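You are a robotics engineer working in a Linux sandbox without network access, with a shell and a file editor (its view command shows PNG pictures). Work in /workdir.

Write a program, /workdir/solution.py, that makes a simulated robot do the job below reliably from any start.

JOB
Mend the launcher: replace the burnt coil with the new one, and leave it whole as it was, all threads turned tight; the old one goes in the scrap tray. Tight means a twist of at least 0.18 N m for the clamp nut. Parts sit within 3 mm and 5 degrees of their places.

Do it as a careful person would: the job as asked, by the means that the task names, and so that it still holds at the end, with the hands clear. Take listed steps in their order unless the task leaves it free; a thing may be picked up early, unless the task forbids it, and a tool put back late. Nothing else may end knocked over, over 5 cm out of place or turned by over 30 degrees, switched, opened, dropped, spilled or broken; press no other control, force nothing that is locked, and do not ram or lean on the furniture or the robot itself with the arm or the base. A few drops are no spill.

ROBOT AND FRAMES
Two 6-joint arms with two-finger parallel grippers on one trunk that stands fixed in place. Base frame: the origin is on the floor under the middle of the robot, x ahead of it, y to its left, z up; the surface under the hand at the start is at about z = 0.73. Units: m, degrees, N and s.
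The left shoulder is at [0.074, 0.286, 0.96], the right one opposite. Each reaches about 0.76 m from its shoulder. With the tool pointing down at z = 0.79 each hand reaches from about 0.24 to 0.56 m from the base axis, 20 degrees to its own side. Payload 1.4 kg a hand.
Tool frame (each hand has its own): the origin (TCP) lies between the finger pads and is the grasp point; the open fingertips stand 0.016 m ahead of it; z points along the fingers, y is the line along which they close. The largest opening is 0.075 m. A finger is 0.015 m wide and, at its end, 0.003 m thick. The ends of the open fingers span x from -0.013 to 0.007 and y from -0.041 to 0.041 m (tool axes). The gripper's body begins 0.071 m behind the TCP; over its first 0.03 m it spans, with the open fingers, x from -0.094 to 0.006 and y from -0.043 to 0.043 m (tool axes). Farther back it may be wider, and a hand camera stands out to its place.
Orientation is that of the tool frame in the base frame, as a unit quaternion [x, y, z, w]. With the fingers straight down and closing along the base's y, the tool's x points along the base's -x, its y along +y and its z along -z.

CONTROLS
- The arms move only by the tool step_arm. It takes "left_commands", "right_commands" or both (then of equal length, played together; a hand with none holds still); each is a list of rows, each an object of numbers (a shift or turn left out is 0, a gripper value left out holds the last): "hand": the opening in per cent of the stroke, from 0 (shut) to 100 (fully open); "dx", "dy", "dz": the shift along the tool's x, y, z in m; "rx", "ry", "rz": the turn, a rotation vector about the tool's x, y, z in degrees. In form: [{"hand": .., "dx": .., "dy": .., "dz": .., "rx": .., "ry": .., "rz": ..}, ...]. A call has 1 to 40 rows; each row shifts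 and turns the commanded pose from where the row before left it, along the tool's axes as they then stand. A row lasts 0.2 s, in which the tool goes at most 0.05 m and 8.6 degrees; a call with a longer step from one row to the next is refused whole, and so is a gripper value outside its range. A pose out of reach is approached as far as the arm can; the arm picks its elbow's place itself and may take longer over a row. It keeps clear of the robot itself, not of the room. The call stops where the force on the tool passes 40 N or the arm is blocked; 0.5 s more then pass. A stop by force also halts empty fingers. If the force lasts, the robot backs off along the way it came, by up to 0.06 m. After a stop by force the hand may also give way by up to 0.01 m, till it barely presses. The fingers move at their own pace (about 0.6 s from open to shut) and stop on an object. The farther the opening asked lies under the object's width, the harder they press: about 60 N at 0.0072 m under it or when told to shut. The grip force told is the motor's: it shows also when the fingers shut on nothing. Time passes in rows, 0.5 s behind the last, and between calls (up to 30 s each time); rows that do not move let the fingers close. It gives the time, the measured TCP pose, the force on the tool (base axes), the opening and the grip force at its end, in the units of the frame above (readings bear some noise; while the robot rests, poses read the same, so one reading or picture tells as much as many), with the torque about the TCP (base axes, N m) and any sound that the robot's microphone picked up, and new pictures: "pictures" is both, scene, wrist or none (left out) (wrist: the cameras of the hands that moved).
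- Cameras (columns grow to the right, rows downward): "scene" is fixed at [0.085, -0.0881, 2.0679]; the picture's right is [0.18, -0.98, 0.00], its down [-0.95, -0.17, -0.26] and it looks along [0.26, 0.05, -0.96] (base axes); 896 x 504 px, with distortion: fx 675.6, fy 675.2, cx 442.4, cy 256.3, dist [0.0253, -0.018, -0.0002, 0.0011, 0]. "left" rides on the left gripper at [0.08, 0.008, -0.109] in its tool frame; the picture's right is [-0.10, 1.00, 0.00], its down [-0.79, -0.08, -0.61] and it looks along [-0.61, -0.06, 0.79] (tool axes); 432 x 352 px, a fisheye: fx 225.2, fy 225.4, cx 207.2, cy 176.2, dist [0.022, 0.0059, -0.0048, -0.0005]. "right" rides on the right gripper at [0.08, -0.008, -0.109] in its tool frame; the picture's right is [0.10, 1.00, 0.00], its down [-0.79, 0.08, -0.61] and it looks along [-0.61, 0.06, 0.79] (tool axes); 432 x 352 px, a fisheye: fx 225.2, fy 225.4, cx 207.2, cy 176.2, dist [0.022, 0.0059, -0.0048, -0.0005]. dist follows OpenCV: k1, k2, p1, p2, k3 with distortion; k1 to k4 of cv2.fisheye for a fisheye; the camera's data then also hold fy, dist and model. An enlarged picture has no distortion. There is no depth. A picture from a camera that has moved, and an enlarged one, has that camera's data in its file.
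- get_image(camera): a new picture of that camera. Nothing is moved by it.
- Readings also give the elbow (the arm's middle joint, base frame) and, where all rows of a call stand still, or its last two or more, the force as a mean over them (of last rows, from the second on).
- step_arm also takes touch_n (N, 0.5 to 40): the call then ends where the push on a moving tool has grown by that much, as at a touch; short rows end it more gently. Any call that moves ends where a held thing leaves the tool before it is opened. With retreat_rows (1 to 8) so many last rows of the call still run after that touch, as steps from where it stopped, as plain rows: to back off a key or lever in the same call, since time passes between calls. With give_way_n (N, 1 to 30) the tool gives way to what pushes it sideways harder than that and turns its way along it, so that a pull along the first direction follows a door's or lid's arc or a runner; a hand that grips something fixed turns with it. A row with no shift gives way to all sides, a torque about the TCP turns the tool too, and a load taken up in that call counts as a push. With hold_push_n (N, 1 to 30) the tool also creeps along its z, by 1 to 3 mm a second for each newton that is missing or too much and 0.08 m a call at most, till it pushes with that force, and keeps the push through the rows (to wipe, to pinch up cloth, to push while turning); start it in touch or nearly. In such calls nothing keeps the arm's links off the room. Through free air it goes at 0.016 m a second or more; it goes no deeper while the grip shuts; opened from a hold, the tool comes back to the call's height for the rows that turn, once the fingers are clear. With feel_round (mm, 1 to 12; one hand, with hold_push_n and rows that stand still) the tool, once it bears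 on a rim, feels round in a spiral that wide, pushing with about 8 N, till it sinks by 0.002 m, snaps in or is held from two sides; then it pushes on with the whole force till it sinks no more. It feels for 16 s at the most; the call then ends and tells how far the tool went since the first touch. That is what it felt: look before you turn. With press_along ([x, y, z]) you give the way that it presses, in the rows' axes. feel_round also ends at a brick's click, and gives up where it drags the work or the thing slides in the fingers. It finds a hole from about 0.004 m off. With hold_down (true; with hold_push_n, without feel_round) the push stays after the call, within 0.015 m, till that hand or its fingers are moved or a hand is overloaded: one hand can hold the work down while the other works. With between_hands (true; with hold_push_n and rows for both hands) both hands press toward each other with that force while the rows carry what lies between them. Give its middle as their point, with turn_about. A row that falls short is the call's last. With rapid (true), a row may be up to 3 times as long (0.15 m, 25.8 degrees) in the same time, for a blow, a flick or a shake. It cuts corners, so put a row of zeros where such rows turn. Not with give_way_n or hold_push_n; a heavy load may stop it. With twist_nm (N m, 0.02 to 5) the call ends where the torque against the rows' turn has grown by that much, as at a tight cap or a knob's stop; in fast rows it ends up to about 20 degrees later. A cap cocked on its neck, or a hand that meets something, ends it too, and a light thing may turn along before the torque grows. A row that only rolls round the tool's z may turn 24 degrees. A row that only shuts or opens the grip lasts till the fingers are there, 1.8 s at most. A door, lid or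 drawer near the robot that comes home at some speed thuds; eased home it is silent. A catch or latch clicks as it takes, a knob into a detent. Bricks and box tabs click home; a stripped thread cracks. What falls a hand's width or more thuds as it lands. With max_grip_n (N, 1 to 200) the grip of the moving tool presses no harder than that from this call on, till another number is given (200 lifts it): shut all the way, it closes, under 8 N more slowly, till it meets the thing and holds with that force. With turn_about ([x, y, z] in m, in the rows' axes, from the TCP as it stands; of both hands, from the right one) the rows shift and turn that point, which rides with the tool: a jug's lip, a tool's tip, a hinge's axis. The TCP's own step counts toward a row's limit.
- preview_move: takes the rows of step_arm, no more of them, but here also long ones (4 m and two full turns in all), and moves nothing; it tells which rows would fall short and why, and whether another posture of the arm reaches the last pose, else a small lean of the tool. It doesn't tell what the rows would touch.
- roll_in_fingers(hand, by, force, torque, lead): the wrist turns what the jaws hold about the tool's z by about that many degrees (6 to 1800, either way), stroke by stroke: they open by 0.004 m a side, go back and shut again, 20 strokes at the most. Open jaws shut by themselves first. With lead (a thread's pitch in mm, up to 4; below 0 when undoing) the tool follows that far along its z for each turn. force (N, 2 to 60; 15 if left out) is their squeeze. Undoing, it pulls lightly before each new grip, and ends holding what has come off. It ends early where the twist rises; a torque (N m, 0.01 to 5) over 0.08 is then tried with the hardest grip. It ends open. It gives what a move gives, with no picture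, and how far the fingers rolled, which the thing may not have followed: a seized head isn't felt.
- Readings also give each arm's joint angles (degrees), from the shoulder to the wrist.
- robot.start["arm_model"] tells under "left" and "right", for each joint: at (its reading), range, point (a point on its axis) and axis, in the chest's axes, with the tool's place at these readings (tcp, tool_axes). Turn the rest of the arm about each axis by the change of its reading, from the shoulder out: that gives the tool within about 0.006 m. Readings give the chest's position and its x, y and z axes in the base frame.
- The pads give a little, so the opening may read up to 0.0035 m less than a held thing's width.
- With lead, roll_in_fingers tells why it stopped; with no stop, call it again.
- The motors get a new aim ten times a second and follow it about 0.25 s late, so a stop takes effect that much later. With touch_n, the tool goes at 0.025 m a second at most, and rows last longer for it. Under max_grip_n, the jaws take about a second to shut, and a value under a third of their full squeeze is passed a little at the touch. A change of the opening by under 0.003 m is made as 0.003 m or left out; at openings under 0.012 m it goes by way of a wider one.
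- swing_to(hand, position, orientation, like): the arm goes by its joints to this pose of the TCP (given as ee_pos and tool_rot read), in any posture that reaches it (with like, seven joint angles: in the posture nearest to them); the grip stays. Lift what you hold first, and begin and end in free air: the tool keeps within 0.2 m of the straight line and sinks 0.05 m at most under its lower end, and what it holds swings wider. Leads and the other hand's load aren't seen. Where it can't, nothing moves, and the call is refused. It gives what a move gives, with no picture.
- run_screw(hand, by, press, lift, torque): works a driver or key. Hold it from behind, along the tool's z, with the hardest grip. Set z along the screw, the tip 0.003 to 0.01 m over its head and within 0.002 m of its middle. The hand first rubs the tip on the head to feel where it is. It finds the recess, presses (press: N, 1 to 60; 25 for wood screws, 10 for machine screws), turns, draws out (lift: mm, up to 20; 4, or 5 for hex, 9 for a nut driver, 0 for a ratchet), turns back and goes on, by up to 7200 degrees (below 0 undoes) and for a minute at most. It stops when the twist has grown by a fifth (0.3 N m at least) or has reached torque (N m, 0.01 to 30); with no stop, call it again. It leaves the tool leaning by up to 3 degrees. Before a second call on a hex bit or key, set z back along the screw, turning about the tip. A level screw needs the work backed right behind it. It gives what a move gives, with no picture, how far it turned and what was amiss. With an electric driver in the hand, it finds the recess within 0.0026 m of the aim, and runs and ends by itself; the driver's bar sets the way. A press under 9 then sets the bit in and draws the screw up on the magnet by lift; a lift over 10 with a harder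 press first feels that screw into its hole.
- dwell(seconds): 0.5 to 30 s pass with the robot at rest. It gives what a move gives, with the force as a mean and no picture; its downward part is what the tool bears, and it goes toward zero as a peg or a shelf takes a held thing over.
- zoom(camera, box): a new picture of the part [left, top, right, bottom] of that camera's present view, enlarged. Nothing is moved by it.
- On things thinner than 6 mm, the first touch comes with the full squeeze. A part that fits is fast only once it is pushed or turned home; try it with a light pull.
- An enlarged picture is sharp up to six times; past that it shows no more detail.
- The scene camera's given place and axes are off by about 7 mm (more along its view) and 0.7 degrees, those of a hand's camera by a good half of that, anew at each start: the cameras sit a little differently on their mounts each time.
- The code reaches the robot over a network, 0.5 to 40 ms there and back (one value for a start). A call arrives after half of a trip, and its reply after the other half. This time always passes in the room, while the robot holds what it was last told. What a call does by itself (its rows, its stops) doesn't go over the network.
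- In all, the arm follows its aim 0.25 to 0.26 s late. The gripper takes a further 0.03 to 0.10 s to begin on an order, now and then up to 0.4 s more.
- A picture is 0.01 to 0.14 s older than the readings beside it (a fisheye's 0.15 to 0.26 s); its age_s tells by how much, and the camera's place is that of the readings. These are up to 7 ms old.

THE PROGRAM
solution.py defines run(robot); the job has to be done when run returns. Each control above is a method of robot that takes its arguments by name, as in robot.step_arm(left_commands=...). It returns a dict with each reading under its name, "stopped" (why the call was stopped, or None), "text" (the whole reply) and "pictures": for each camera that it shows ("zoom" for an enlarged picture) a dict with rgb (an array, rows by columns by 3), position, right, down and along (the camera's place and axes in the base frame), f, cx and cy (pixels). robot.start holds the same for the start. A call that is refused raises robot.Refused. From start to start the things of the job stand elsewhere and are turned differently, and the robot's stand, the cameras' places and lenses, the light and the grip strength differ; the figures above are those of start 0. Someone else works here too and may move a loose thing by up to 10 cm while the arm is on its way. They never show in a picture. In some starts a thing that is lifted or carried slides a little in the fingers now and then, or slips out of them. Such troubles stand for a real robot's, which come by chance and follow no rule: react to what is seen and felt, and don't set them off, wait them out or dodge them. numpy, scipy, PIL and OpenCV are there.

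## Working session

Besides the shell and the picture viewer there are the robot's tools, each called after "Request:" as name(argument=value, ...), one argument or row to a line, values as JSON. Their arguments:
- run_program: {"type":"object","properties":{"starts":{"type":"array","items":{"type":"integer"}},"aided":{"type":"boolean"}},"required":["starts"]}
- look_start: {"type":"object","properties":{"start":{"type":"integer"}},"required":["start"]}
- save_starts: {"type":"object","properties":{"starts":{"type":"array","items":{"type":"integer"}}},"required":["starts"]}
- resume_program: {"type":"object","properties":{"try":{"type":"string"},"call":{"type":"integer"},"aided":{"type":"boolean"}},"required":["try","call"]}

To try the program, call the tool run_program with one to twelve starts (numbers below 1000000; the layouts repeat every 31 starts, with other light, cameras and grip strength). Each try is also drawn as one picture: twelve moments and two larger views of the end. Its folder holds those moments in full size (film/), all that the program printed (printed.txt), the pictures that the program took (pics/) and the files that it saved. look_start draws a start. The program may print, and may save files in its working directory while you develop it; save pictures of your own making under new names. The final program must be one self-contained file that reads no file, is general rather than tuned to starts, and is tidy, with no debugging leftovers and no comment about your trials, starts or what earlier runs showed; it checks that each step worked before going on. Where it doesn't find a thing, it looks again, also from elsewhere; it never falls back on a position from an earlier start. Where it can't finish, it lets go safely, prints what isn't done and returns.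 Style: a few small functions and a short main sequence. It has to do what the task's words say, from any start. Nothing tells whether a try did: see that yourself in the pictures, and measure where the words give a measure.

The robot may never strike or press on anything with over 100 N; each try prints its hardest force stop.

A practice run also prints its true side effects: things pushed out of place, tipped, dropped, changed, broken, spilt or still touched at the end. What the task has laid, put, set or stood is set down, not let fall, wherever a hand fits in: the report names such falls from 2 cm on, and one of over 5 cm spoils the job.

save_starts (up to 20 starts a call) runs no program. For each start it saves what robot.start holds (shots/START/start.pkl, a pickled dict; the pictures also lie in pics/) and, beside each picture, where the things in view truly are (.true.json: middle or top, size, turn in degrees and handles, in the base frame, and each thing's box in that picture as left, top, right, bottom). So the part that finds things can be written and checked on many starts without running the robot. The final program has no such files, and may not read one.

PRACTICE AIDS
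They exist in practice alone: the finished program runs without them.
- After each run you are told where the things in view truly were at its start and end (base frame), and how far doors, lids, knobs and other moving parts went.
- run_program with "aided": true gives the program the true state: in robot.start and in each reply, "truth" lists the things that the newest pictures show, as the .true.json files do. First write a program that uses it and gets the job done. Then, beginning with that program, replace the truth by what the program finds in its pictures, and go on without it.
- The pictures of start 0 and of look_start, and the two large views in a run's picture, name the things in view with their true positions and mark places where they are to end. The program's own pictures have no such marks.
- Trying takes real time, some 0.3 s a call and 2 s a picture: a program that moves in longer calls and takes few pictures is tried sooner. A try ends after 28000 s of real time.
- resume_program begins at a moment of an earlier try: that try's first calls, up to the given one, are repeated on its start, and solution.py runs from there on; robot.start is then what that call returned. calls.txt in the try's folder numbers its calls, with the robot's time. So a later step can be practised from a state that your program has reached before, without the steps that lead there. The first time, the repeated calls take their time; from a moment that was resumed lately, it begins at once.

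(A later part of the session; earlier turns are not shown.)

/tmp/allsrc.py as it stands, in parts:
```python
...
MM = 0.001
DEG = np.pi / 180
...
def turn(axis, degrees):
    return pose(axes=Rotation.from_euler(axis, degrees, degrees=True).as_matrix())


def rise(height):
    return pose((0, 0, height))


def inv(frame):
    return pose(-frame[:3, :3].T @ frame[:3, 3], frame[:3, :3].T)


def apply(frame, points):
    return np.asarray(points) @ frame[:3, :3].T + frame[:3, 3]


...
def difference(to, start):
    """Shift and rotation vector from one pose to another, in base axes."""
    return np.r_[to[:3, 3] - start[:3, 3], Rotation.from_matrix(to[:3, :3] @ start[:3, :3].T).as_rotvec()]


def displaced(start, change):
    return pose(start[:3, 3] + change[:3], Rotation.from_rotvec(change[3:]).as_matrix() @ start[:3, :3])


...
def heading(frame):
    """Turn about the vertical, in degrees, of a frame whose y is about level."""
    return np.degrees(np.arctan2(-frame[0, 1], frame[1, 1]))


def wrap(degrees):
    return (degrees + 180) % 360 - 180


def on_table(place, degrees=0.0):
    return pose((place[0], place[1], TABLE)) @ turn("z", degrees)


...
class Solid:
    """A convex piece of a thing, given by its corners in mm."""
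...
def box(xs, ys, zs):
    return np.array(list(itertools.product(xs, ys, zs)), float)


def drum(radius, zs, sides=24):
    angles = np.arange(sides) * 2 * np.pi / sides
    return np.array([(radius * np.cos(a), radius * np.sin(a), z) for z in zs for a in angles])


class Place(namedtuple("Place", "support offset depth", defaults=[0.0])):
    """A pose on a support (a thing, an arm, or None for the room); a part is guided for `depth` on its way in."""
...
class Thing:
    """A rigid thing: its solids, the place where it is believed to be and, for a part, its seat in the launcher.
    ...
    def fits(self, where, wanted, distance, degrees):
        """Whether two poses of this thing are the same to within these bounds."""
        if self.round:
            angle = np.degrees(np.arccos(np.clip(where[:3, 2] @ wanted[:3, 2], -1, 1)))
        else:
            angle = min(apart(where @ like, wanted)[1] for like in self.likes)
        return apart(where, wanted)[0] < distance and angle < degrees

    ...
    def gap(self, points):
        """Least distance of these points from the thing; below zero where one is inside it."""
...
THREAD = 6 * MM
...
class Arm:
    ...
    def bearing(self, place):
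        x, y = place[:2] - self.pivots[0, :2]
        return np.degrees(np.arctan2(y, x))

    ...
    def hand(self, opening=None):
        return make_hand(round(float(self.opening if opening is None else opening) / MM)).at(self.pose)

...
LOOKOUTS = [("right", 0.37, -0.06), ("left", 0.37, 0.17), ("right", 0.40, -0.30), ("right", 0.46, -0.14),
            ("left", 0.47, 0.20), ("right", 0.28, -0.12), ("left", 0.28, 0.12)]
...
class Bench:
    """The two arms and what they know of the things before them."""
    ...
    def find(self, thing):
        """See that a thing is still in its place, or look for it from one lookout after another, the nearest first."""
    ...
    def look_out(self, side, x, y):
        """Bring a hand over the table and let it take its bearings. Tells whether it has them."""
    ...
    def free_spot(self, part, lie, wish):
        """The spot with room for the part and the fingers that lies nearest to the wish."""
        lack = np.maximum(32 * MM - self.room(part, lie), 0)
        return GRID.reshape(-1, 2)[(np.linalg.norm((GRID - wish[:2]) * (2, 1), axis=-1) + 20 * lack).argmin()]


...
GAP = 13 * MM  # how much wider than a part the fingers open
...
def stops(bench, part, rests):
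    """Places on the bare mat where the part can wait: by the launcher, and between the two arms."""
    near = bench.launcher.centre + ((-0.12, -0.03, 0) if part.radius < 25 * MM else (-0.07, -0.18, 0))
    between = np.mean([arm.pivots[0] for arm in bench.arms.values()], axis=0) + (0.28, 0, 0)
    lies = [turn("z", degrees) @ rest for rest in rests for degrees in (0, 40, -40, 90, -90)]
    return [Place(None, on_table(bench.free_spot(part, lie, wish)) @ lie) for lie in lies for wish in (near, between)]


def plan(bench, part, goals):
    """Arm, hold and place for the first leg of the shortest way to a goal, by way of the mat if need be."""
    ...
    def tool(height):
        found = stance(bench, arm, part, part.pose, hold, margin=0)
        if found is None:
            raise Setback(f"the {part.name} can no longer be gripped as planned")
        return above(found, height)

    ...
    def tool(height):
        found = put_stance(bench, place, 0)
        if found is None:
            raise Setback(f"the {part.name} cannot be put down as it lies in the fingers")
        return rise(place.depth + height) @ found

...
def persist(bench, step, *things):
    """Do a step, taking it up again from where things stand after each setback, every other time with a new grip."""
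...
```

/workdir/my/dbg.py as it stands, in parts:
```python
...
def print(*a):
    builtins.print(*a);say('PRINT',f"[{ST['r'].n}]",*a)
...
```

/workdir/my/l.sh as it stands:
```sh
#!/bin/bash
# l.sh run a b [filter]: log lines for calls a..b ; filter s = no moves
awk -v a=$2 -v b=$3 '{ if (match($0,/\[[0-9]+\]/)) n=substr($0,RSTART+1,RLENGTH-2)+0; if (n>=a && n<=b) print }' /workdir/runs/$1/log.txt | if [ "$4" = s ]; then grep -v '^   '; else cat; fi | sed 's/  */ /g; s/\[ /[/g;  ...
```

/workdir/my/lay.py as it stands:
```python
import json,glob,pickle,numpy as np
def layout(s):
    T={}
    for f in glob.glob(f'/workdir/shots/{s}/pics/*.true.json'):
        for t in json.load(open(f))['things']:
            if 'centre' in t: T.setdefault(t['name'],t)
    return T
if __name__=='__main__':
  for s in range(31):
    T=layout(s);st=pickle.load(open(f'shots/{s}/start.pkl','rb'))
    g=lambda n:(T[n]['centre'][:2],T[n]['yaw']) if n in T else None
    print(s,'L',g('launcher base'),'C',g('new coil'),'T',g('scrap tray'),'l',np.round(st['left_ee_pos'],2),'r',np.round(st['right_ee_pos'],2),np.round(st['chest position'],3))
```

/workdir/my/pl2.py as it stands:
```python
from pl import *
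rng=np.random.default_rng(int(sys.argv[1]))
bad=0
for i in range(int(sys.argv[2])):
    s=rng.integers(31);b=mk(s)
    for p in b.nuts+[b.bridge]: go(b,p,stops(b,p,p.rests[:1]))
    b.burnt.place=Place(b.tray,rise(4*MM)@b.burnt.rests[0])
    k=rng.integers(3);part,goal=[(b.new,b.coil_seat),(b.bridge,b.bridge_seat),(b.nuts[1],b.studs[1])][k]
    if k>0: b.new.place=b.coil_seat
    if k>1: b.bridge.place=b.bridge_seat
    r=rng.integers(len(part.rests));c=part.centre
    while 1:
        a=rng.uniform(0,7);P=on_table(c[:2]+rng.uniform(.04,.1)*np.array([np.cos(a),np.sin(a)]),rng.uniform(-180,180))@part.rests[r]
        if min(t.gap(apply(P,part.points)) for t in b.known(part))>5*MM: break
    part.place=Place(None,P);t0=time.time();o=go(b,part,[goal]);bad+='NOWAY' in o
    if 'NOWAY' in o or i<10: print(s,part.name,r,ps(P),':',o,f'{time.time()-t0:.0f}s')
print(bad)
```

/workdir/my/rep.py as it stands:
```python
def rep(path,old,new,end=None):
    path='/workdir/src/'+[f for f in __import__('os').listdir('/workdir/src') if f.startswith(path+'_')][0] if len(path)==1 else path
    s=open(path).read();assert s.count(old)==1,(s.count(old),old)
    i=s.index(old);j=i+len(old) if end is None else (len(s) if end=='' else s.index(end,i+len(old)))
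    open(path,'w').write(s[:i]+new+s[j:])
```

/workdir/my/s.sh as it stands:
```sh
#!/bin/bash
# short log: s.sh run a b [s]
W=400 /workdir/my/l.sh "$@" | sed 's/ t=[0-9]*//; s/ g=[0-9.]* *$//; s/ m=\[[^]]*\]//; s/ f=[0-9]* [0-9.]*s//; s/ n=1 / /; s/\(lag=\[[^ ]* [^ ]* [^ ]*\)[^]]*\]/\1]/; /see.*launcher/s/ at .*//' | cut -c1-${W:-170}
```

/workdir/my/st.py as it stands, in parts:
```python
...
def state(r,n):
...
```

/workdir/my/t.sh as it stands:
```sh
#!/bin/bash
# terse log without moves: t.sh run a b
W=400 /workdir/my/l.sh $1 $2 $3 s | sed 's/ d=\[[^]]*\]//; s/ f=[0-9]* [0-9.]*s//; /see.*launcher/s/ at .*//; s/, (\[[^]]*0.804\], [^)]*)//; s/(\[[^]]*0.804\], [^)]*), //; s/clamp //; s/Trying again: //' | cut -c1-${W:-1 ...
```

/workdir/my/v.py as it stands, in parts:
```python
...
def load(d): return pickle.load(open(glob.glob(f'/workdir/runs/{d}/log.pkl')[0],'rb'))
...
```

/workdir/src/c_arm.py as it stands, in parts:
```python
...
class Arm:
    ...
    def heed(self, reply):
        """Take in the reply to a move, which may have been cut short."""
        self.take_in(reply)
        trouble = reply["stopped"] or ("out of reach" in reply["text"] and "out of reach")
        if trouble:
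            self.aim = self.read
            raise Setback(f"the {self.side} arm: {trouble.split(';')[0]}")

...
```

View /workdir/my/a.jpg

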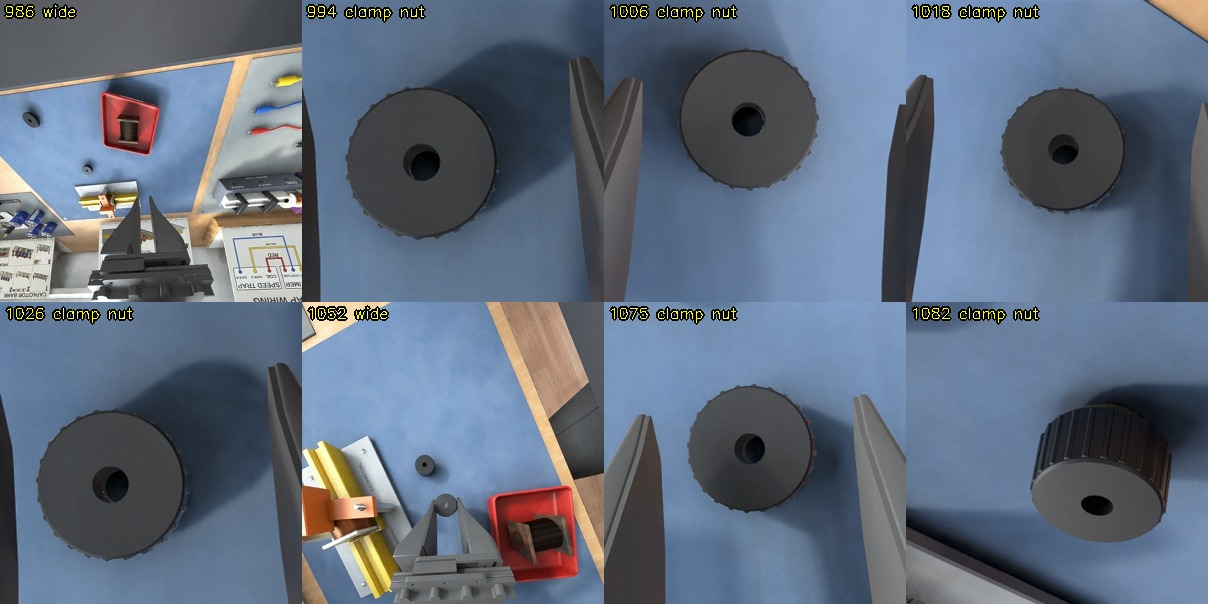

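```bash
cd /workdir; grep -n "^PRINT" runs/030_start174/log.txt | cut -c1-60 | head -8; W=130 my/t.sh 030_start174 360 640 | sed 's/ \[(\[.*//' | grep -v "see.*launcher 0.[89]" | head -90
```

```text
384:PRINT [368] DROP burnt coil 14 26
388:PRINT [372] Trying again: the burnt coil is not seen in 
436:PRINT [417] DROP burnt coil 7 40
440:PRINT [421] Trying again: the burnt coil is not seen in 
487:PRINT [467] Trying again: the burnt coil did not go down
501:PRINT [480] Trying again: the burnt coil cannot be put d
577:PRINT [551] Trying again: the burnt coil did not go down
593:PRINT [566] Trying again: the burnt coil did not go down
bring[368] [425.4 141.9 26.6] h=20 tilt=0.0
PRINT [368] DROP burnt coil 14 26
 see[372] burnt coil 0.18 g=5 at [435.2 149.7 66.4] h=10 tilt=4.5
PRINT [372] the burnt coil is not seen in the fingers.
back_off[372]
 see[376] burnt coil 0.27 g=19 at [418. 123.7 24.8] h=88 tilt=3.9
 see[383] hand 0.93 g=7 at [370.2 170.1 264.1] h=-0 tilt=170.0 
 see[385] burnt coil 0.21 g=19 at [431.1 127.7 30.9] h=85 tilt=3.6
 see[386] burnt coil 0.22 g=1 at [450.4 -94.1 10.5] h=-3 tilt=5.8
 wide[387] f=169
 see[388] burnt coil 0.77 g=18 at [439.5 64.7 26.2] h=-7 tilt=85.1
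plan[388] burnt coil 
 -> right hold 57 [504. -252. 22.6] h=-0 tilt=0.0 7.9s
approach[390] burnt coil 
 see[396] burnt coil 0.78 g=19 at [439.6 65.5 26.3] h=-4 tilt=84.2
 see[400] burnt coil 0.72 g=19 at [438.3 64.4 27.4] h=-8 tilt=84.7
grasp[406] burnt coil 
bring[417] [504. -252. 22.6] h=-0 tilt=0.0
PRINT [417] DROP burnt coil 7 40
 see[421] burnt coil 0.04 g=5 at [492.1 -241.8 52.3] h=178 tilt=89.5
PRINT [421] the burnt coil is not seen in the fingers.
back_off[421]
 see[425] burnt coil 0.06 g=19 at [509.3 -283. 23.3] h=-177 tilt=91.1
 see[430] burnt coil 0.09 g=19 at [522.7 -260.9 21.4] h=88 tilt=1.5
 see[431] burnt coil 0.16 g=1 at [457.9 -54.1 18.1] h=-1 tilt=4.2
 wide[432] f=169
 see[433] burnt coil 0.75 g=18 at [338.1 45.8 20.3] h=-22 tilt=89.9
plan[433] burnt coil 
 -> right hold 57 [504. -252. 22.6] h=-0 tilt=0.0 7.5s
approach[433] burnt coil 
 see[438] burnt coil 0.79 g=19 at [338.4 46. 24.2] h=-102 tilt=90.3
 see[441] burnt coil 0.72 g=19 at [338.4 46. 24.2] h=-113 tilt=90.5
grasp[447] burnt coil 
bring[458] [504. -252. 22.6] h=-0 tilt=0.0
 see[463] burnt coil 0.82 g=5 at [503.5 -260.9 45.3] h=-179 tilt=89.6
 wide[464] f=169
PRINT [467] the burnt coil did not go down into its place.
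back_off[467]
 see[474] scrap tray 0.87 g=1 at [426.2 149.5 -1.4] h=-3 tilt=1.2
 see[475] burnt coil 0.83 g=5 at [373.1 -58.2 227.9] h=-89 tilt=89.5
bring[475] [504. -252. 22.6] h=-0 tilt=0.0
 see[479] burnt coil 0.86 g=5 at [504.7 -258.6 37.5] h=180 tilt=90.5
 wide[480] f=169
PRINT [480] the burnt coil cannot be put down as it lies in the fingers.
back_off[480]
let_go[482]
release[511] [519.7 -252.9 23.6] h=-86 tilt=89.5
 see[519] burnt coil 0.82 g=19 at [518.4 -252.4 23.8] h=-81 tilt=89.8
plan[519] burnt coil 
 -> right hold 57 [504. -252. 22.6] h=-0 tilt=0.0 7.5s
approach[519] burnt coil 
 see[524] burnt coil 0.85 g=19 at [521.7 -251.7 22.5] h=-53 tilt=89.7
 see[527] burnt coil 0.83 g=19 at [519.1 -251.7 22.8] h=-59 tilt=89.6
grasp[533] burnt coil 
bring[544] [504. -252. 22.6] h=-0 tilt=0.0
 see[548] burnt coil 0.82 g=5 at [503.4 -259.5 44.4] h=-179 tilt=89.7
 wide[549] f=169
PRINT [551] the burnt coil did not go down into its place.
back_off[551]
 see[558] scrap tray 0.85 g=1 at [426.2 149.5 -2.4] h=-3 tilt=1.3
 see[559] burnt coil 0.80 g=5 at [374.2 -59.1 226.6] h=-90 tilt=90.0
bring[559] [504. -252. 22.6] h=-0 tilt=0.0
 see[563] burnt coil 0.83 g=5 at [504. -259.2 46.4] h=-180 tilt=90.3
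 wide[564] f=169
PRINT [566] the burnt coil did not go down into its place.
back_off[566]
let_go[568]
release[599] [511.8 -251.6 25.4] h=-90 tilt=89.9
 see[608] burnt coil 0.84 g=19 at [510.8 -252.3 23.9] h=-83 tilt=89.8
plan[608] burnt coil 
 -> right hold 57 [504. -252. 22.6] h=-0 tilt=0.0 8.2s
approach[608] burnt coil 
 see[613] burnt coil 0.82 g=19 at [510.9 -251.4 24.2] h=-72 tilt=89.6
 see[616] burnt coil 0.80 g=19 at [511.5 -251. 22.8] h=-66 tilt=89.7
grasp[622] burnt coil 
bring[633] [504. -252. 22.6] h=-0 tilt=0.0
 see[637] burnt coil 0.81 g=5 at [502.1 -260.3 43.1] h=-179 tilt=89.3
 wide[638] f=169
```

```bash
cd /workdir/my; cat > /tmp/t.py <<'E'
from st import *
import re
b,part,e=state('030_start159',1029)
arm=b.arm
print(arm.side,(apply(inv(arm.flange),arm.pivots[3:])*1e3).round(), (arm.axes[3:]@arm.flange[:3,:3]).round(2))
start=rise(-.005)@arm.pose
b2,_,e2=state('030_start159',1051);tool=b2.arm.pose
ext=Thing('x',[Solid(box((-94,8),(-50,50),(-200,-130)),'black')]).points
body=arm.hand(.027).points
swing = wrap(heading(tool) - arm.bearing(tool[:3, 3])) - wrap(heading(start) - arm.bearing(tool[:3, 3]))
spin = np.eye(6)[5] * swing * DEG
change = difference(displaced(tool, -spin), start)
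for s in np.linspace(0,1,9):
    p=displaced(displaced(start, s * change), s * spin)
    print(round(s,2),(p[:3,3]*1e3).round(),round(np.degrees(np.arctan2(p[2,0],-p[2,2]))),[[round(t.gap(apply(rise(h)@p,P))*1e3) for t in (b.bridge,b.launcher) for P in (body,ext)] for h in (0,.02,.04)])
E
PYTHONPATH=.:$PYTHONPATH python3 /tmp/t.py; grep -n "^1048\| 1048" ../runs/030_start159/calls.txt | cut -c1-300 | head -2; cd ..; cat runs/0{14,15,16,17,18,19,20,21,22,23,24,25,27,29}_start*/printed.txt 2>/dev/null | sed 's/[0-9]\+/N/g' | sort | uniq -c | sort -rn | cut -c1-130 | head -24
```

```text
left [[ -44.   -0. -240.]
 [ -78.  -19. -166.]
 [ -44.    0. -131.]] [[-0.48  0.87 -0.01]
 [-0.87 -0.48 -0.  ]
 [ 0.    0.   -1.  ]]
0.0 [ 219. -133.  773.] 38 [[30, 30, 30, 30], [30, 30, 30, 30], [30, 30, 30, 30]]
0.12 [ 235. -116.  774.] 38 [[30, 30, 30, 30], [30, 30, 30, 30], [30, 30, 30, 30]]
0.25 [250. -99. 775.] 37 [[26, 26, 29, 29], [30, 30, 30, 30], [30, 30, 30, 30]]
0.38 [266. -82. 776.] 37 [[9, 29, 15, 23], [16, 30, 25, 30], [20, 30, 30, 30]]
0.5 [281. -64. 778.] 37 [[-1, 25, 1, 30], [1, 30, 5, 30], [16, 30, 14, 30]]
0.62 [296. -47. 779.] 36 [[4, 30, 13, 30], [8, 30, 16, 30], [18, 30, 24, 30]]
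0.75 [312. -30. 780.] 36 [[12, 30, 21, 30], [22, 30, 28, 30], [30, 30, 30, 30]]
0.88 [327. -13. 781.] 36 [[25, 30, 16, 30], [30, 30, 29, 30], [30, 30, 30, 30]]
1.0 [342.   4. 782.] 35 [[30, 30, 11, 30], [30, 30, 30, 30], [30, 30, 30, 30]]
1048:1048 1471.5 s step_arm
     46 The launcher is mended.
     11 Trying again: the right arm: stopped in row N (right hand): the force on the tool passed its limit at N N (the readings ar
     10 Trying again: the place for the clamp bridge has changed.
     10 Trying again: the launcher is not where it was.
      9 Trying again: there is no way to take the clamp bridge where it belongs.
      8 Trying again: the place for the clamp bridge is no longer free.
      7 Trying again: there is nowhere to put the clamp nut.
      7 Trying again: the right arm: stopped in row N (right hand): the held thing left the tool.
      7 Trying again: the burnt coil is nowhere to be seen.
      7 Trying again: the burnt coil did not go down into its place.
      6 ->-N [-N.N -N.N  N.N -N.N  N.N  N.N] [-N.N -N.N -N.N] t=N.N
      5 []
      5 Trying again: the clamp nut does not come up.
      4 Trying again: the place for the clamp nut is no longer free.
      4 Trying again: the new coil is not where it was.
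      4 Trying again: the fingers have lost the clamp nut.
      4 Trying again: the clamp bridge is not where it was.
      4 Stopped: it failed eight times. Not done: take off the far clamp nut; take off the clamp bridge; put the burnt coil in the
      4 ->N [ N.N -N.N  N.N -N.N -N.N -N.N] [-N.N -N.N -N.N] t=N.N
      3 Trying again: the place for the clamp nut has changed.
      3 Trying again: the new coil did not go down into its place.
      3 Trying again: the new coil can no longer be gripped as planned.
      3 Trying again: the clamp nut is not where it was.
      3 Trying again: the burnt coil cannot be put down as it lies in the fingers.
```

```bash
cd /workdir; python3 - <<'E'
import cv2,numpy as np,glob
f=sorted(glob.glob('runs/030_start159/film/*'))
a=cv2.imread(f[7]);print(a.shape)
h,w=a.shape[:2]
g=sorted(glob.glob('runs/030_start174/film/*'))
ims=[cv2.imread(p) for p in (f[7],g[7],g[8],g[9])]
ims=[cv2.resize(i[int(h*.1):,int(w*.3):int(w*.85)],None,fx=650/(w*.55),fy=650/(w*.55),interpolation=cv2.INTER_CUBIC) for i in ims]
cv2.imwrite('my/b.jpg',np.vstack([np.hstack(ims[:2]),np.hstack(ims[2:])]))
E
```

```text
(400, 640, 3)
```

View /workdir/my/b.jpg

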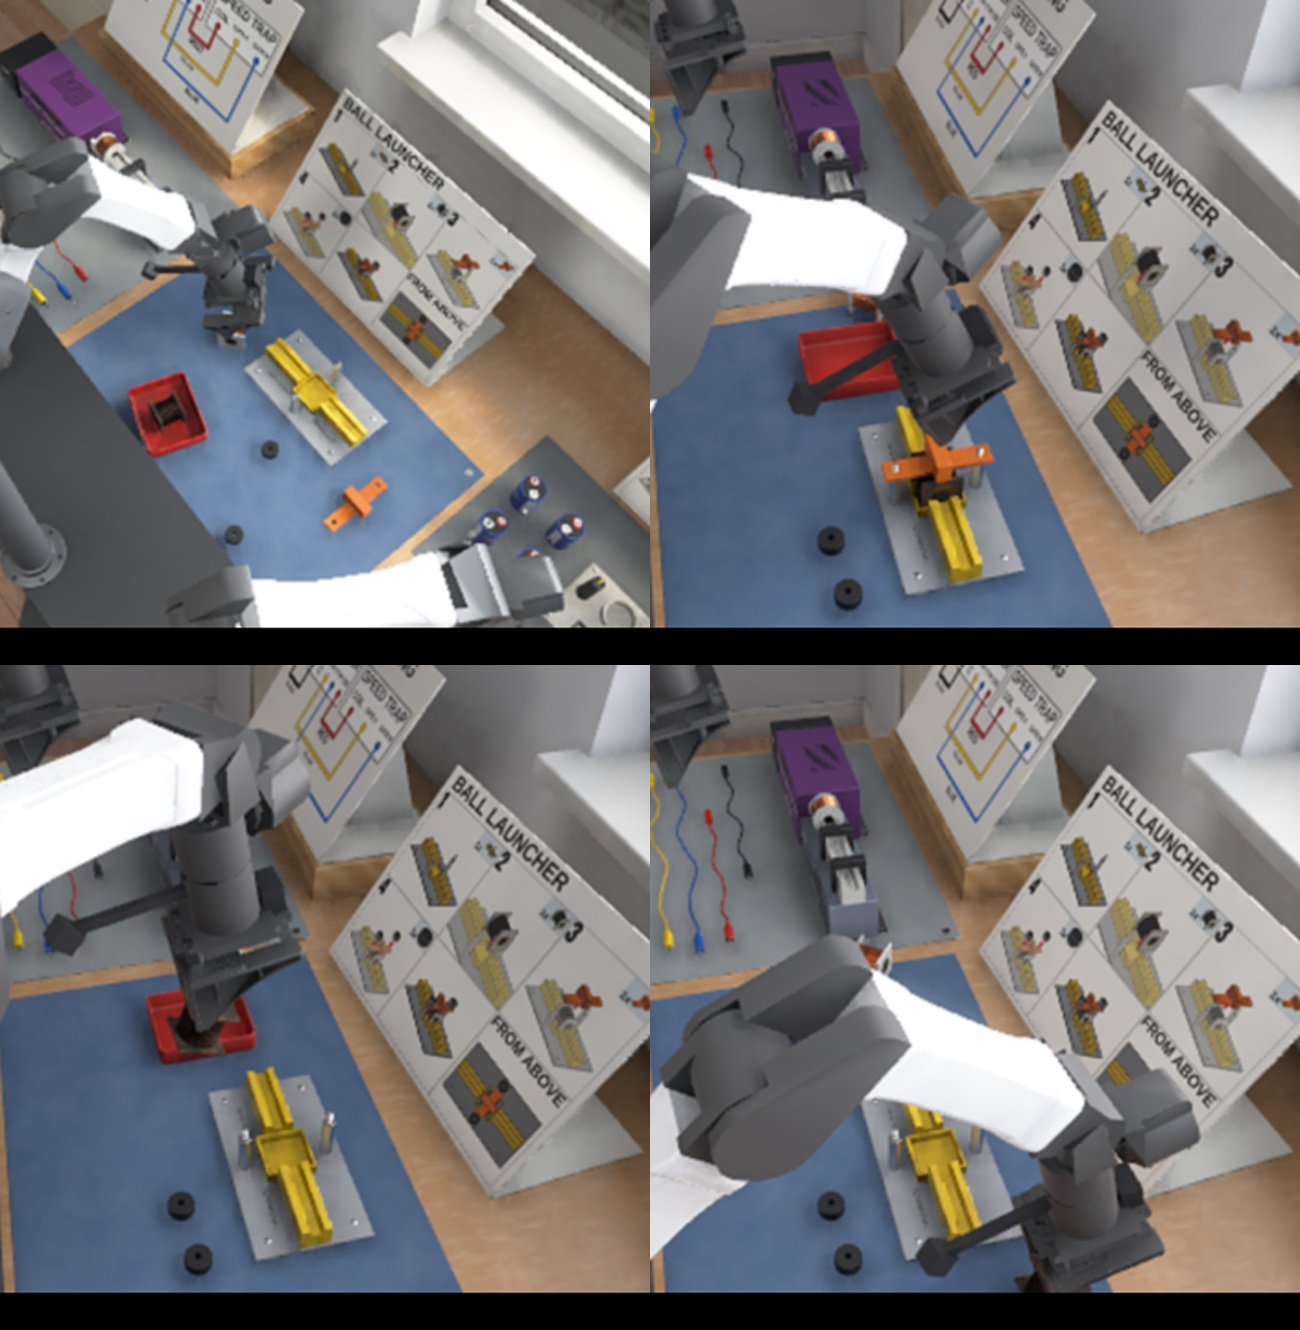

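```bash
cd /workdir; grep -h "^PRINT" runs/030_start163/log.txt | tail -2; grep -h "^PRINT" runs/030_start185/log.txt | tail -2;grep -h "^PRINT" runs/030_start183/log.txt | tail -2; n=$(grep -h "^PRINT.*did not go" runs/030_start163/log.txt | sed 's/.*\[\([0-9]*\)\].*/\1/'); W=150 my/s.sh 030_start163 $((n-32)) $n | sed 's/ \[(\[.*//'; echo; n=$(grep -h "^PRINT.*did not go" runs/030_start185/log.txt | sed 's/.*\[\([0-9]*\)\].*/\1/'); W=150 my/s.sh 030_start185 $((n-20)) $n | sed 's/ \[(\[.*//'; n=$(grep -h "^PRINT.*does not lie" runs/030_start183/log.txt | sed 's/.*\[\([0-9]*\)\].*/\1/'); W=150 my/t.sh 030_start183 $((n-20)) $((n+3))
```

```text
PRINT [688] Trying again: the new coil did not go down into its place.
PRINT [1320] The launcher is mended.
PRINT [883] Trying again: the clamp nut did not go down into its place.
PRINT [1318] The launcher is mended.
PRINT [497] Trying again: the burnt coil does not lie in the scrap tray.
PRINT [1148] The launcher is mended.
 [656] r p=[388.7 188.5 57.3] h=64 lag=[-2.8 -3.3 -6.] f=[1.1 3. -4.4] w=43.8
 [657] r p=[388.9 188.6 59.7] h=64 lag=[-2.6 -3.2 -6.6] f=[-0.5 0.5 -3.2] w=43.8
 [658] r n=0 p=[388.9 188.7 59.7] h=64 lag=[-2.6 -3.1 -6.6] f=[0.2 0.8 -4.2] w=43.8
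bring[658] [507.7 -65.9 33.5] h=-0 tilt=0.0
 [659] r n=21 p=[499. -66.8 92.9] h=1 lag=[-4.5 -1.7 -2.4] f=[0.8 1.2 -0.2] w=43.8
 [660] sync moved=[-0.1 0.2 -0.2] lag=[-4.6 -1.5 -2.6]
 see[662] new coil 0.78 g=5 d=[0.3 0.7 -0.6 -0.1 0.4 0.1] at [503.1 -66.7 70.4] h=1 tilt=1.4
 see[663] launcher 0.91 g=1 d=[0.2 0.7 0.5 0. -0.2 0.1]
 [664] r p=[499. -67.4 89.3] h=0 lag=[-3.9 -1.6 -2.5] f=[1.7 1.2 -2.1] w=43.8
 [665] r p=[502.2 -65.6 88.1] h=-0 lag=[-4. -1. -1.1] f=[1.1 0. -0.2] w=43.8
 [666] r p=[502.3 -65.6 85.2] h=-0 lag=[-4.4 -0.9 -1.6] f=[-1.4 -0.9 -1.6] w=43.8
 [667] r p=[502.4 -65.6 82.4] h=-0 lag=[-4.5 -0.8 -1.8] f=[0.9 0.7 -0.5] w=43.8
 [668] r p=[502.8 -65.7 80.] h=-0 lag=[-4.4 -0.8 -1.8] f=[-0.2 0.7 -1.4] w=43.8
 [669] r p=[502.6 -65.6 76.9] h=-0 lag=[-4.7 -0.7 -2.5] f=[-2.3 -1.6 -1.3] w=43.8
 [670] r p=[502.9 -65.7 74.8] h=-0 lag=[-4.6 -0.7 -2.4] f=[-1.3 -1. -0.1] w=43.8
 see[672] new coil 0.80 g=5 d=[0.1 -0. 0.3 0. -0.5 -0.1] at [507.7 -65.9 52.8] h=-0 tilt=0.6
 see[673] launcher 0.87 g=1 d=[-0.3 0.7 0.2 -0.1 -0. 0.]
 [674] r p=[503.5 -67. 72.9] h=-0 lag=[-4.3 -1.8 -2.6] f=[-3.3 -0.6 -2.4] w=43.8
 [675] r p=[503.8 -66.9 71.3] h=-0 lag=[-3.8 -2.3 -2.7] f=[-2. -1.9 -1.7] w=43.8
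 [676] r p=[503.9 -65.2 70.1] h=0 lag=[-3.4 -1.2 -2.4] f=[1.8 1.2 -1.9] w=43.8
 [677] r p=[503.3 -66.3 68.6] h=0 lag=[-3.6 -2. -2.4] f=[1.5 0.4 -1.8] w=43.8
 [678] r p=[503.1 -66.1 67.8] h=0 lag=[-3.7 -2. -1.7] f=[-0.3 0.6 -0.8] w=43.8
 [679] r p=[504. -65.6 66.] h=0 lag=[-2.8 -1.7 -2.1] f=[-3.4 -1.1 -2.2] w=43.8
 [680] r p=[503.6 -64.8 65.7] h=0 lag=[-2.8 -0.8 -1.] f=[0.7 0.4 0.] w=43.8
 [681] r p=[504.3 -64.3 65.4] h=-0 lag=[-1.9 0.2 -0.2] f=[1. 0. 1.] w=43.8
 [682] r p=[504.7 -64.7 65.2] h=-0 lag=[-0.9 0.5 0.7] f=[0. 2. 3.1] w=43.8
 [683] r p=[504.5 -65.4 64.6] h=-0 lag=[-0.3 0.3 1.1] f=[-3.1 -0.9 4.] w=43.8
 [684] r p=[504.3 -65.2 64.3] h=-0 lag=[-0.5 0.5 2.3] f=[-1.8 0.9 5.2] w=43.8
 [685] r p=[504.4 -65.4 64.] h=-0 lag=[-0.4 0.3 3.5] f=[-2.4 -0.4 8.3] w=43.8
 see[687] new coil 0.77 g=5 d=[-0.1 -0.1 0. 0. 0.2 -0.2] at [509.1 -65.4 42.] h=-0 tilt=0.5
 see[688] launcher 0.93 g=1 d=[-0.1 -1.8 -1.3 0. 0.3 -0.2]
PRINT [688] Trying again: the new coil did not go down into its place.
back_off[688]

 [863] r p=[498.3 -122.8 108.6] h=15 lag=[-1.2 -0.7 1.1] f=[0.1 -0.6 0.4] w=26.1
 [864] r p=[498.9 -122.5 105.3] h=15 lag=[-0.9 -0.6 0.3] f=[-3. -0.8 -1.1] w=26.1
 [865] r p=[498.4 -122. 103.7] h=15 lag=[-1.5 -0.1 1.1] f=[-1.3 -1.6 0.2] w=26.1
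 [866] r p=[499.1 -122.4 102.7] h=15 lag=[-1. -0.3 1.1] f=[-0.4 -0.2 0.3] w=26.1
 see[868] clamp nut 0.86 g=5 d=[-0.3 -0.1 0.1 0.1 0.1 -0.] at [503.1 -121.3 90.] h=15 tilt=0.2
 see[869] launcher 0.89 g=1 d=[-0.1 -0.9 0.9 -0.2 0.4 -0.2]
 [870] r p=[499.1 -122.1 101.3] h=15 lag=[-1.1 -0.2 1.6] f=[0.8 -0.3 1.6] w=26.1
 [871] r p=[498.8 -122.2 97.9] h=15 lag=[-1.3 -0.1 -0.4] f=[2. 1. 0.4] w=26.1
 [872] r p=[498.8 -122. 96.9] h=15 lag=[-1.4 0.2 0.1] f=[1. 0.5 0.2] w=26.1
 [873] r p=[499.4 -121.7 95.7] h=15 lag=[-0.9 0.7 0.4] f=[-2.7 -1.3 -0.3] w=26.1
 [874] r p=[499. -122.2 95.2] h=15 lag=[-1.2 0.6 1.3] f=[0.1 1.1 0.7] w=26.1
 [875] r p=[499.3 -122.9 93.3] h=15 lag=[-0.9 -0. 0.9] f=[-0.2 0.4 1.2] w=26.1
 [876] r p=[499. -122.7 91.7] h=15 lag=[-1.2 0.2 0.8] f=[-1.3 0. 1.1] w=26.1
 [877] r p=[501.9 -122. 91.] h=15 lag=[1.7 0.9 1.6] f=[1. 1.5 4.4] w=26.1
 [878] r p=[501.8 -121.7 90.6] h=15 lag=[1.6 1.2 2.7] f=[-3.2 -1.1 2.8] w=26.1
 [879] r p=[500.7 -122.3 88.3] h=15 lag=[0.5 0.6 1.8] f=[-4.6 -1.1 3.1] w=26.1
 [880] r p=[500.7 -122.3 88.] h=15 lag=[0.5 0.6 3.] f=[-3. -1.5 5.5] w=26.1
 see[882] clamp nut 0.85 g=5 d=[-0.1 -0. 0.1 -0.1 0.1 0.] at [504.8 -121.1 75.5] h=15 tilt=0.1
 see[883] launcher 0.90 g=1 d=[-0.5 -1.3 -0.1 -0.2 0.5 -0.3]
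PRINT [883] Trying again: the clamp nut did not go down into its place.
back_off[883]
bring[481] [445.2 120.3 26.6] h=20 tilt=0.0
PRINT [481] DROP burnt coil 15 34
 see[485] burnt coil 0.16 g=5 at [443.4 130.5 71.7] h=19 tilt=9.3 [([0.362, 0.074, 0.755], -164.0, 90)]
PRINT [485] the burnt coil is not seen in the fingers.
back_off[485]
 see[489] burnt coil 0.15 g=19 at [455. 111. 38.8] h=114 tilt=4.3 [([0.362, 0.074, 0.755], -164.0, 90)]
 see[493] launcher 0.89 g=1
 see[494] burnt coil 0.19 g=19 at [466. 114.2 20.9] h=155 tilt=2.1 [([0.362, 0.074, 0.755], -164.0, 90)]
 see[495] burnt coil 0.30 g=1 at [452. -100.6 36.5] h=5 tilt=3.2 [([0.362, 0.074, 0.755], -164.0, 90)]
 wide[496] f=169
 see[497] burnt coil 0.79 g=18 at [349.8 81.6 25.] h=110 tilt=0.3 [([0.362, 0.074, 0.755], -164.0, 90)]
PRINT [497] the burnt coil does not lie in the scrap tray.
back_off[497]
```

```bash
cd /workdir; cat > my/ins.py <<'E'
# ins.py glob: where each part was seen, relative to its goal, once borne
import sys,glob,re,numpy as np
np.set_printoptions(precision=2,suppress=True)
R={}
for f in sorted(sum((glob.glob(f'/workdir/runs/{g}/log.txt') for g in sys.argv[1:]),[])):
    goal=None
    for l in open(f):
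        if l.startswith('bring'): goal=np.array(re.search(r'\] \[([^\]]*)\]',l)[1].split(),float);k=0
        elif not l.startswith(' '): goal=None
        elif goal is not None and ' g=5 ' in l and l.startswith('  see'):
            k+=1
            if k==3: R.setdefault(re.search(r'\] (\D*) ',l)[1],[]).append(np.array(re.search(r'at \[([^\]]*)\]',l)[1].split(),float)-goal)
for k,v in R.items(): v=np.array(v);print(k,len(v),'mean',v.mean(0),'sd',v.std(0),'min',v.min(0),'max',v.max(0),np.sort(np.linalg.norm(v,axis=1))[-5:])
E
python3 my/ins.py '027*' '029*' '030*'; cd my; PYTHONPATH=.:$PYTHONPATH python3 - <<'E'
from v import *
import glob
for e in load('030_start159'):
    if e['n'] in (994,1006,1009,1018,1029) and e['kind']=='see': print(e['n'],e['side'],np.degrees(e['q']).round())
print(np.array(load('030_start159')[0]['start']['arm_model']['right']['range']).tolist())
Q=np.degrees([e['q'] for r in ('030_start179','030_start183','030_start172','030_start185') for e in load(r) if e['kind']=='see' and e['read'][2,3]<.83]);print(Q.min(0).round(),Q.max(0).round())
E
```

```text
new coil 35 mean [ 0.23 -0.49 -0.07] sd [2.82 2.36 1.52] min [ -7.6 -12.9  -1.5] max [14.7  1.2  8.5] [ 1.3   1.45  8.63 14.97 15.66]
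clamp bridge 34 mean [-0.16  0.25 -0.15] sd [0.57 0.54 0.38] min [-1.6 -1.1 -0.9] max [0.8 1.1 0.5] [1.2  1.3  1.33 1.35 1.68]
clamp nut 70 mean [-0.14 -0.27 -0.86] sd [2.32 2.15 0.56] min [-13.3 -11.4  -2.4] max [1.6 1.2 1.3] [ 2.17  2.89 13.28 13.67 17.54]
994 left [53. 72. 52. 78. 54. 60.]
1006 right [ 12.  18. 148.  23.  56.  86.]
1009 right [36. 57. 91. 74. 79. 18.]
1018 right [41. 61. 84. 83. 85. 12.]
1029 left [52. 67. 64. 62. 53. 60.]
[[-148.0, 173.0], [-88.0, 118.0], [0.0, 0.0], [2.0, 175.0], [-88.0, 88.0], [2.0, 178.0], [-118.0, 118.0]]
[ -42.    1.   38.   -9.   55. -107.] [ 69.  68. 155.  76. 124. 113.]
```

```bash
cd /workdir/my; PYTHONPATH=.:$PYTHONPATH python3 - <<'E'
from rep import rep
rep('c','''    def zoom(self, corners):''','''    def bulk(self, opening=None):
        """Points all over the hand and the wrist, in the tool frame."""
        return np.vstack([self.hand(opening).points, WRIST])

    def zoom(self, corners):''')
rep('b','''TIGHT = 0.38
''','''WRIST = np.vstack([drum(r, (-136, -166, -196), sides=60) - (44, 0, 0) for r in (70, 82, 94)]) * MM
''')
rep('e','''ASKEW = 20 ''','''TIGHT = 0.38   # N m beyond the joints' friction: the 0.18 asked for, and ample for the reading's error
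ASKEW = 20 ''')
rep('d','np.vstack([arm.hand().points] +','np.vstack([arm.bulk()] +')
rep('e','''    fingers = np.vstack([arm.hand(hold.width + extra).points for extra in (0, GAP)])''','''    bulk = np.vstack([arm.hand(hold.width).points, arm.bulk(hold.width + GAP)])''')
rep('e','height * MM), fingers), part','height * MM), bulk), part')
rep('e','self.arm.hand(self.hold.width + GAP).points)','self.arm.bulk(self.hold.width + GAP))')
rep('e','def stops(bench, part, rests):','''def stops(bench, part, rests):
    """Places on the bare mat where the part can wait: by the launcher, and between the two arms."""
    near = bench.launcher.centre + ((-0.07, -0.18, 0) if part is bench.bridge else (-0.12, -0.03, 0))
    between = np.mean([arm.pivots[0] for arm in bench.arms.values()], axis=0) + (0.28, 0, 0)
    wishes = (near, between) if bench.setbacks % 6 < 3 else (between, near)
    lies = [turn("z", degrees) @ rest for rest in rests for degrees in (0, 40, -40, 90, -90)]
    return [Place(None, on_table(bench.free_spot(part, lie, wish)) @ lie) for lie in lies for wish in wishes]


''','def plan(')
rep('e','rise(THREAD) @ nut.seat.offset, 3.2 * MM)','rise(THREAD - 0.8 * MM) @ nut.seat.offset, 4 * MM)')
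rep('f','def back_off(bench):','''def look_over(bench):
    bench.look_out(*LOOKOUTS[0])
    bench.find(bench.bridge)


def is_clamped(bench):
    return bench.bridge.fits(bench.bridge.pose, bench.bridge.seat.pose, 10 * MM, 6)


def back_off(bench):''')
rep('f','def run(robot):','''def work(bench, steps):
    """Do the steps in their order. Tells whether all were done, and prints those that were not."""
    for count, (_, step, *things) in enumerate(steps):
        try:
            persist(bench, step, *things)
        except (Stuck, bench.arm.robot.Refused) as reason:
            print(f"Stopped: {reason}. Not done: {'; '.join(words for words, *_ in steps[count:])}.")
            return False
    return True


def run(robot):
    bench = Bench(robot)
    near, far = bench.nuts
    unclamp = [("take off the near clamp nut", take_off, near),
               ("take off the far clamp nut", take_off, far),
               ("take off the clamp bridge", set_aside, bench.bridge)]
    swap = [("put the burnt coil in the scrap tray", scrap, bench.burnt),
            ("seat the new coil", install, bench.new)]
    clamp = [("put the clamp bridge back", install, bench.bridge),
             ("screw on the far clamp nut", screw_on, far),
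             ("screw on the near clamp nut", screw_on, near),
             ("tighten the near clamp nut", tighten, near),
             ("tighten the far clamp nut", tighten, far),
             ("look the launcher over", look_over)]
    done = work(bench, [("find the launcher, the tray and the new coil", look_round)] + unclamp + swap + clamp)
    if done and not is_clamped(bench):
        done = work(bench, unclamp + clamp)
    if done:
        print("The launcher is mended." if is_clamped(bench) else "Not done: the clamp bridge is out of its place.")
    work(bench, [("take the hands clear", leave)])
''','')
E
cat > /tmp/t.py <<'E'
from st import *
b,part,e=state('030_start159',1018)
p=rise(-.024)@b.arm.pose
print([[round(t.gap(apply(p,P))*1e3,1) for t in (b.bridge,b.launcher)] for P in (b.arm.hand().points,WRIST)])
E
PYTHONPATH=.:$PYTHONPATH python3 /tmp/t.py; cp /tmp/pl.txt /tmp/pl_old.txt; (PYTHONPATH=.:$PYTHONPATH python3 pl.py > /tmp/pl.txt 2>&1 &  PYTHONPATH=.:$PYTHONPATH timeout 500 python3 pl2.py 2 30 > /tmp/pl2.txt 2>&1; wait); diff <(sed 's/ [0-9]*s$//' /tmp/pl.txt) <(sed 's/ [0-9]*s$//' /tmp/pl_old.txt) | cut -c1-200; cat /tmp/pl2.txt
```

```text
[[np.float64(30.0), np.float64(30.0)], [np.float64(-0.1), np.float64(6.5)]]
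```

```bash
cd /workdir/my; (PYTHONPATH=.:$PYTHONPATH OMP_NUM_THREADS=1 timeout 400 python3 -u pl2.py 2 30 > /tmp/pl2.txt 2>&1 & PYTHONPATH=.:$PYTHONPATH OMP_NUM_THREADS=1 timeout 400 python3 -u -m cProfile -s cumtime pl2.py 3 6 > /tmp/pl3.txt 2>&1; wait); cat /tmp/pl2.txt; head -40 /tmp/pl3.txt | cut -c1-130
```

```text
25 new coil 0 (0.37,0.12) h36 t0 : r0>G 0s
9 clamp nut 2 (0.35,-0.10) h-81 t180 : r67>(0.34,-0.14) h40 t90 l39>(0.34,0.00) h-0 t0 r0>G 44s
6 clamp bridge 0 (0.36,-0.34) h168 t0 : r0>G 0s
17 clamp nut 2 (0.29,-0.29) h-55 t180 : r49>(0.34,-0.31) h-40 t90 r9>(0.34,-0.31) h-0 t0 r0>G 47s
17 clamp bridge 2 (0.43,-0.44) h-27 t180 : r67>(0.39,-0.40) h-0 t90 r63>(0.31,-0.08) h-0 t0 r1>G 11s
27 new coil 0 (0.31,0.19) h-142 t0 : l1>(0.39,-0.03) h-0 t0 r0>G 6s
29 new coil 0 (0.35,0.11) h34 t0 : r0>G 0s
27 clamp bridge 2 (0.35,-0.24) h-139 t180 : r67>(0.44,-0.25) h-0 t90 r57>(0.44,-0.25) h-0 t0 r0>G 12s
2 clamp nut 1 (0.35,-0.32) h8 t90 : r30>(0.34,-0.26) h-40 t90 r27>(0.34,-0.14) h-0 t0 r0>G 42s
15 new coil 0 (0.32,0.29) h73 t0 : l2>G 0s
25 new coil 0 (0.27,0.15) h-122 t0 : r1>G 0s
7 clamp nut 2 (0.26,-0.24) h86 t180 : r67>(0.34,-0.13) h90 t90 r27>(0.34,-0.13) h-0 t0 r0>G 57s
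23 clamp nut 2 (0.38,-0.39) h-75 t180 : r67>(0.39,-0.31) h-40 t90 r9>(0.39,-0.31) h-0 t0 r0>G 58s
8 clamp nut 0 (0.42,-0.19) h75 t0 : r0>G 0s
16 clamp bridge 0 (0.38,-0.40) h-105 t0 : r0>G 0s
2 clamp bridge 1 (0.40,-0.44) h-26 t90 : r57>(0.39,-0.35) h-0 t0 r0>G 5s
0
         68901753 function calls (68534404 primitive calls) in 124.453 seconds

   Ordered by: cumulative time

   ncalls  tottime  percall  cumtime  percall filename:lineno(function)
    381/1    0.002    0.000  124.510  124.510 {built-in method builtins.exec}
        1    0.003    0.003  124.510  124.510 pl2.py:1(<module>)
       24    0.002    0.000  123.205    5.134 pl.py:14(go)
       29    0.002    0.000  123.202    4.248 allsrc.py:1115(plan)
      340    0.001    0.000  119.630    0.352 allsrc.py:1128(leg)
58967/519    0.007    0.000  119.630    0.231 {built-in method builtins.next}
      496    0.033    0.000  119.629    0.241 allsrc.py:1129(<genexpr>)
    18956    0.052    0.000  119.596    0.006 allsrc.py:1121(suits)
    18561    0.204    0.000  119.540    0.006 allsrc.py:1076(stance)
    31608    0.025    0.000   71.672    0.002 {built-in method builtins.all}
    79204    0.109    0.000   71.660    0.001 allsrc.py:1084(<genexpr>)
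    47634    0.221    0.000   70.139    0.001 allsrc.py:916(clearance)
   335648   21.617    0.000   69.945    0.000 allsrc.py:240(gap)
     7306    0.065    0.000   37.800    0.005 allsrc.py:678(reaches)
     7306    0.074    0.000   37.670    0.005 allsrc.py:673(solve)
  1918747   35.216    0.000   35.216    0.000 {method 'reduce' of 'numpy.ufunc' objects}
    14612    1.408    0.000   28.704    0.002 allsrc.py:662(inverse)
   574956    0.242    0.000   19.744    0.000 {method 'max' of 'numpy.ndarray' objects}
   575410    0.132    0.000   19.502    0.000 _methods.py:41(_amax)
   130682    4.887    0.000   14.805    0.000 allsrc.py:651(forward)
   130670    2.861    0.000   11.761    0.000 allsrc.py:71(difference)
   404912    2.022    0.000   11.348    0.000 _linalg.py:2623(norm)
   335648   11.286    0.000   11.286    0.000 {method 'reduceat' of 'numpy.ufunc' objects}
    20552    1.405    0.000    9.388    0.000 allsrc.py:1065(tools_for)
     7318    0.023    0.000    7.870    0.001 allsrc.py:738(error)
     7318    0.210    0.000    7.834    0.001 allsrc.py:697(state)
   419118    1.372    0.000    7.806    0.000 allsrc.py:513(swung)
  1195602    7.137    0.000    7.273    0.000 allsrc.py:55(apply)
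```

```bash
cd /workdir/my; PYTHONPATH=.:$PYTHONPATH python3 - <<'E'
from rep import rep
rep('c','''        trouble = reply["stopped"] or ("out of reach" in reply["text"] and "out of reach")
''','''        trouble = reply["stopped"] or next((w for w in ("out of reach", "leant on something") if w in reply["text"]), "")
''')
from v import *
ims=[]
for r in ('030_start155','030_start170','029_start138','029_start126','029_start131','029_start137'):
    L=[e for e in load(r) if e['name']=='new coil' and e['found'][1]>.7]
    for e in (L[1],L[3]):
        im=cv2.imdecode(e['jpg'],1)[...,::-1];ims.append(cv2.resize(im,(330,330)))
cv2.imwrite('a.jpg',np.vstack([np.hstack(ims[i:i+4]) for i in (0,4,8)]))
E
python3 -c "
import json,glob
f=sorted(glob.glob('/workdir/shots/0/pics/*.true.json'))
d=json.load(open(f[-1]));d=d if isinstance(d,list) else d.get('things',d)
for t in d:
    if 'coil' in str(t) or 'goal' in str(t): print(t)
" | cut -c1-400
```

```text
{'name': 'new coil', 'centre': [0.36, 0.171, 0.755], 'size': [0.044, 0.046, 0.046], 'yaw': 72.0, 'tilt': 0, 'foot_top_z': [0.732, 0.778]}
{'name': 'burnt coil', 'centre': [0.46, -0.17, 0.765], 'size': [0.044, 0.046, 0.046], 'yaw': -90.0, 'tilt': 0, 'foot_top_z': [0.742, 0.788], 'box': [507, 238, 534, 268]}
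```

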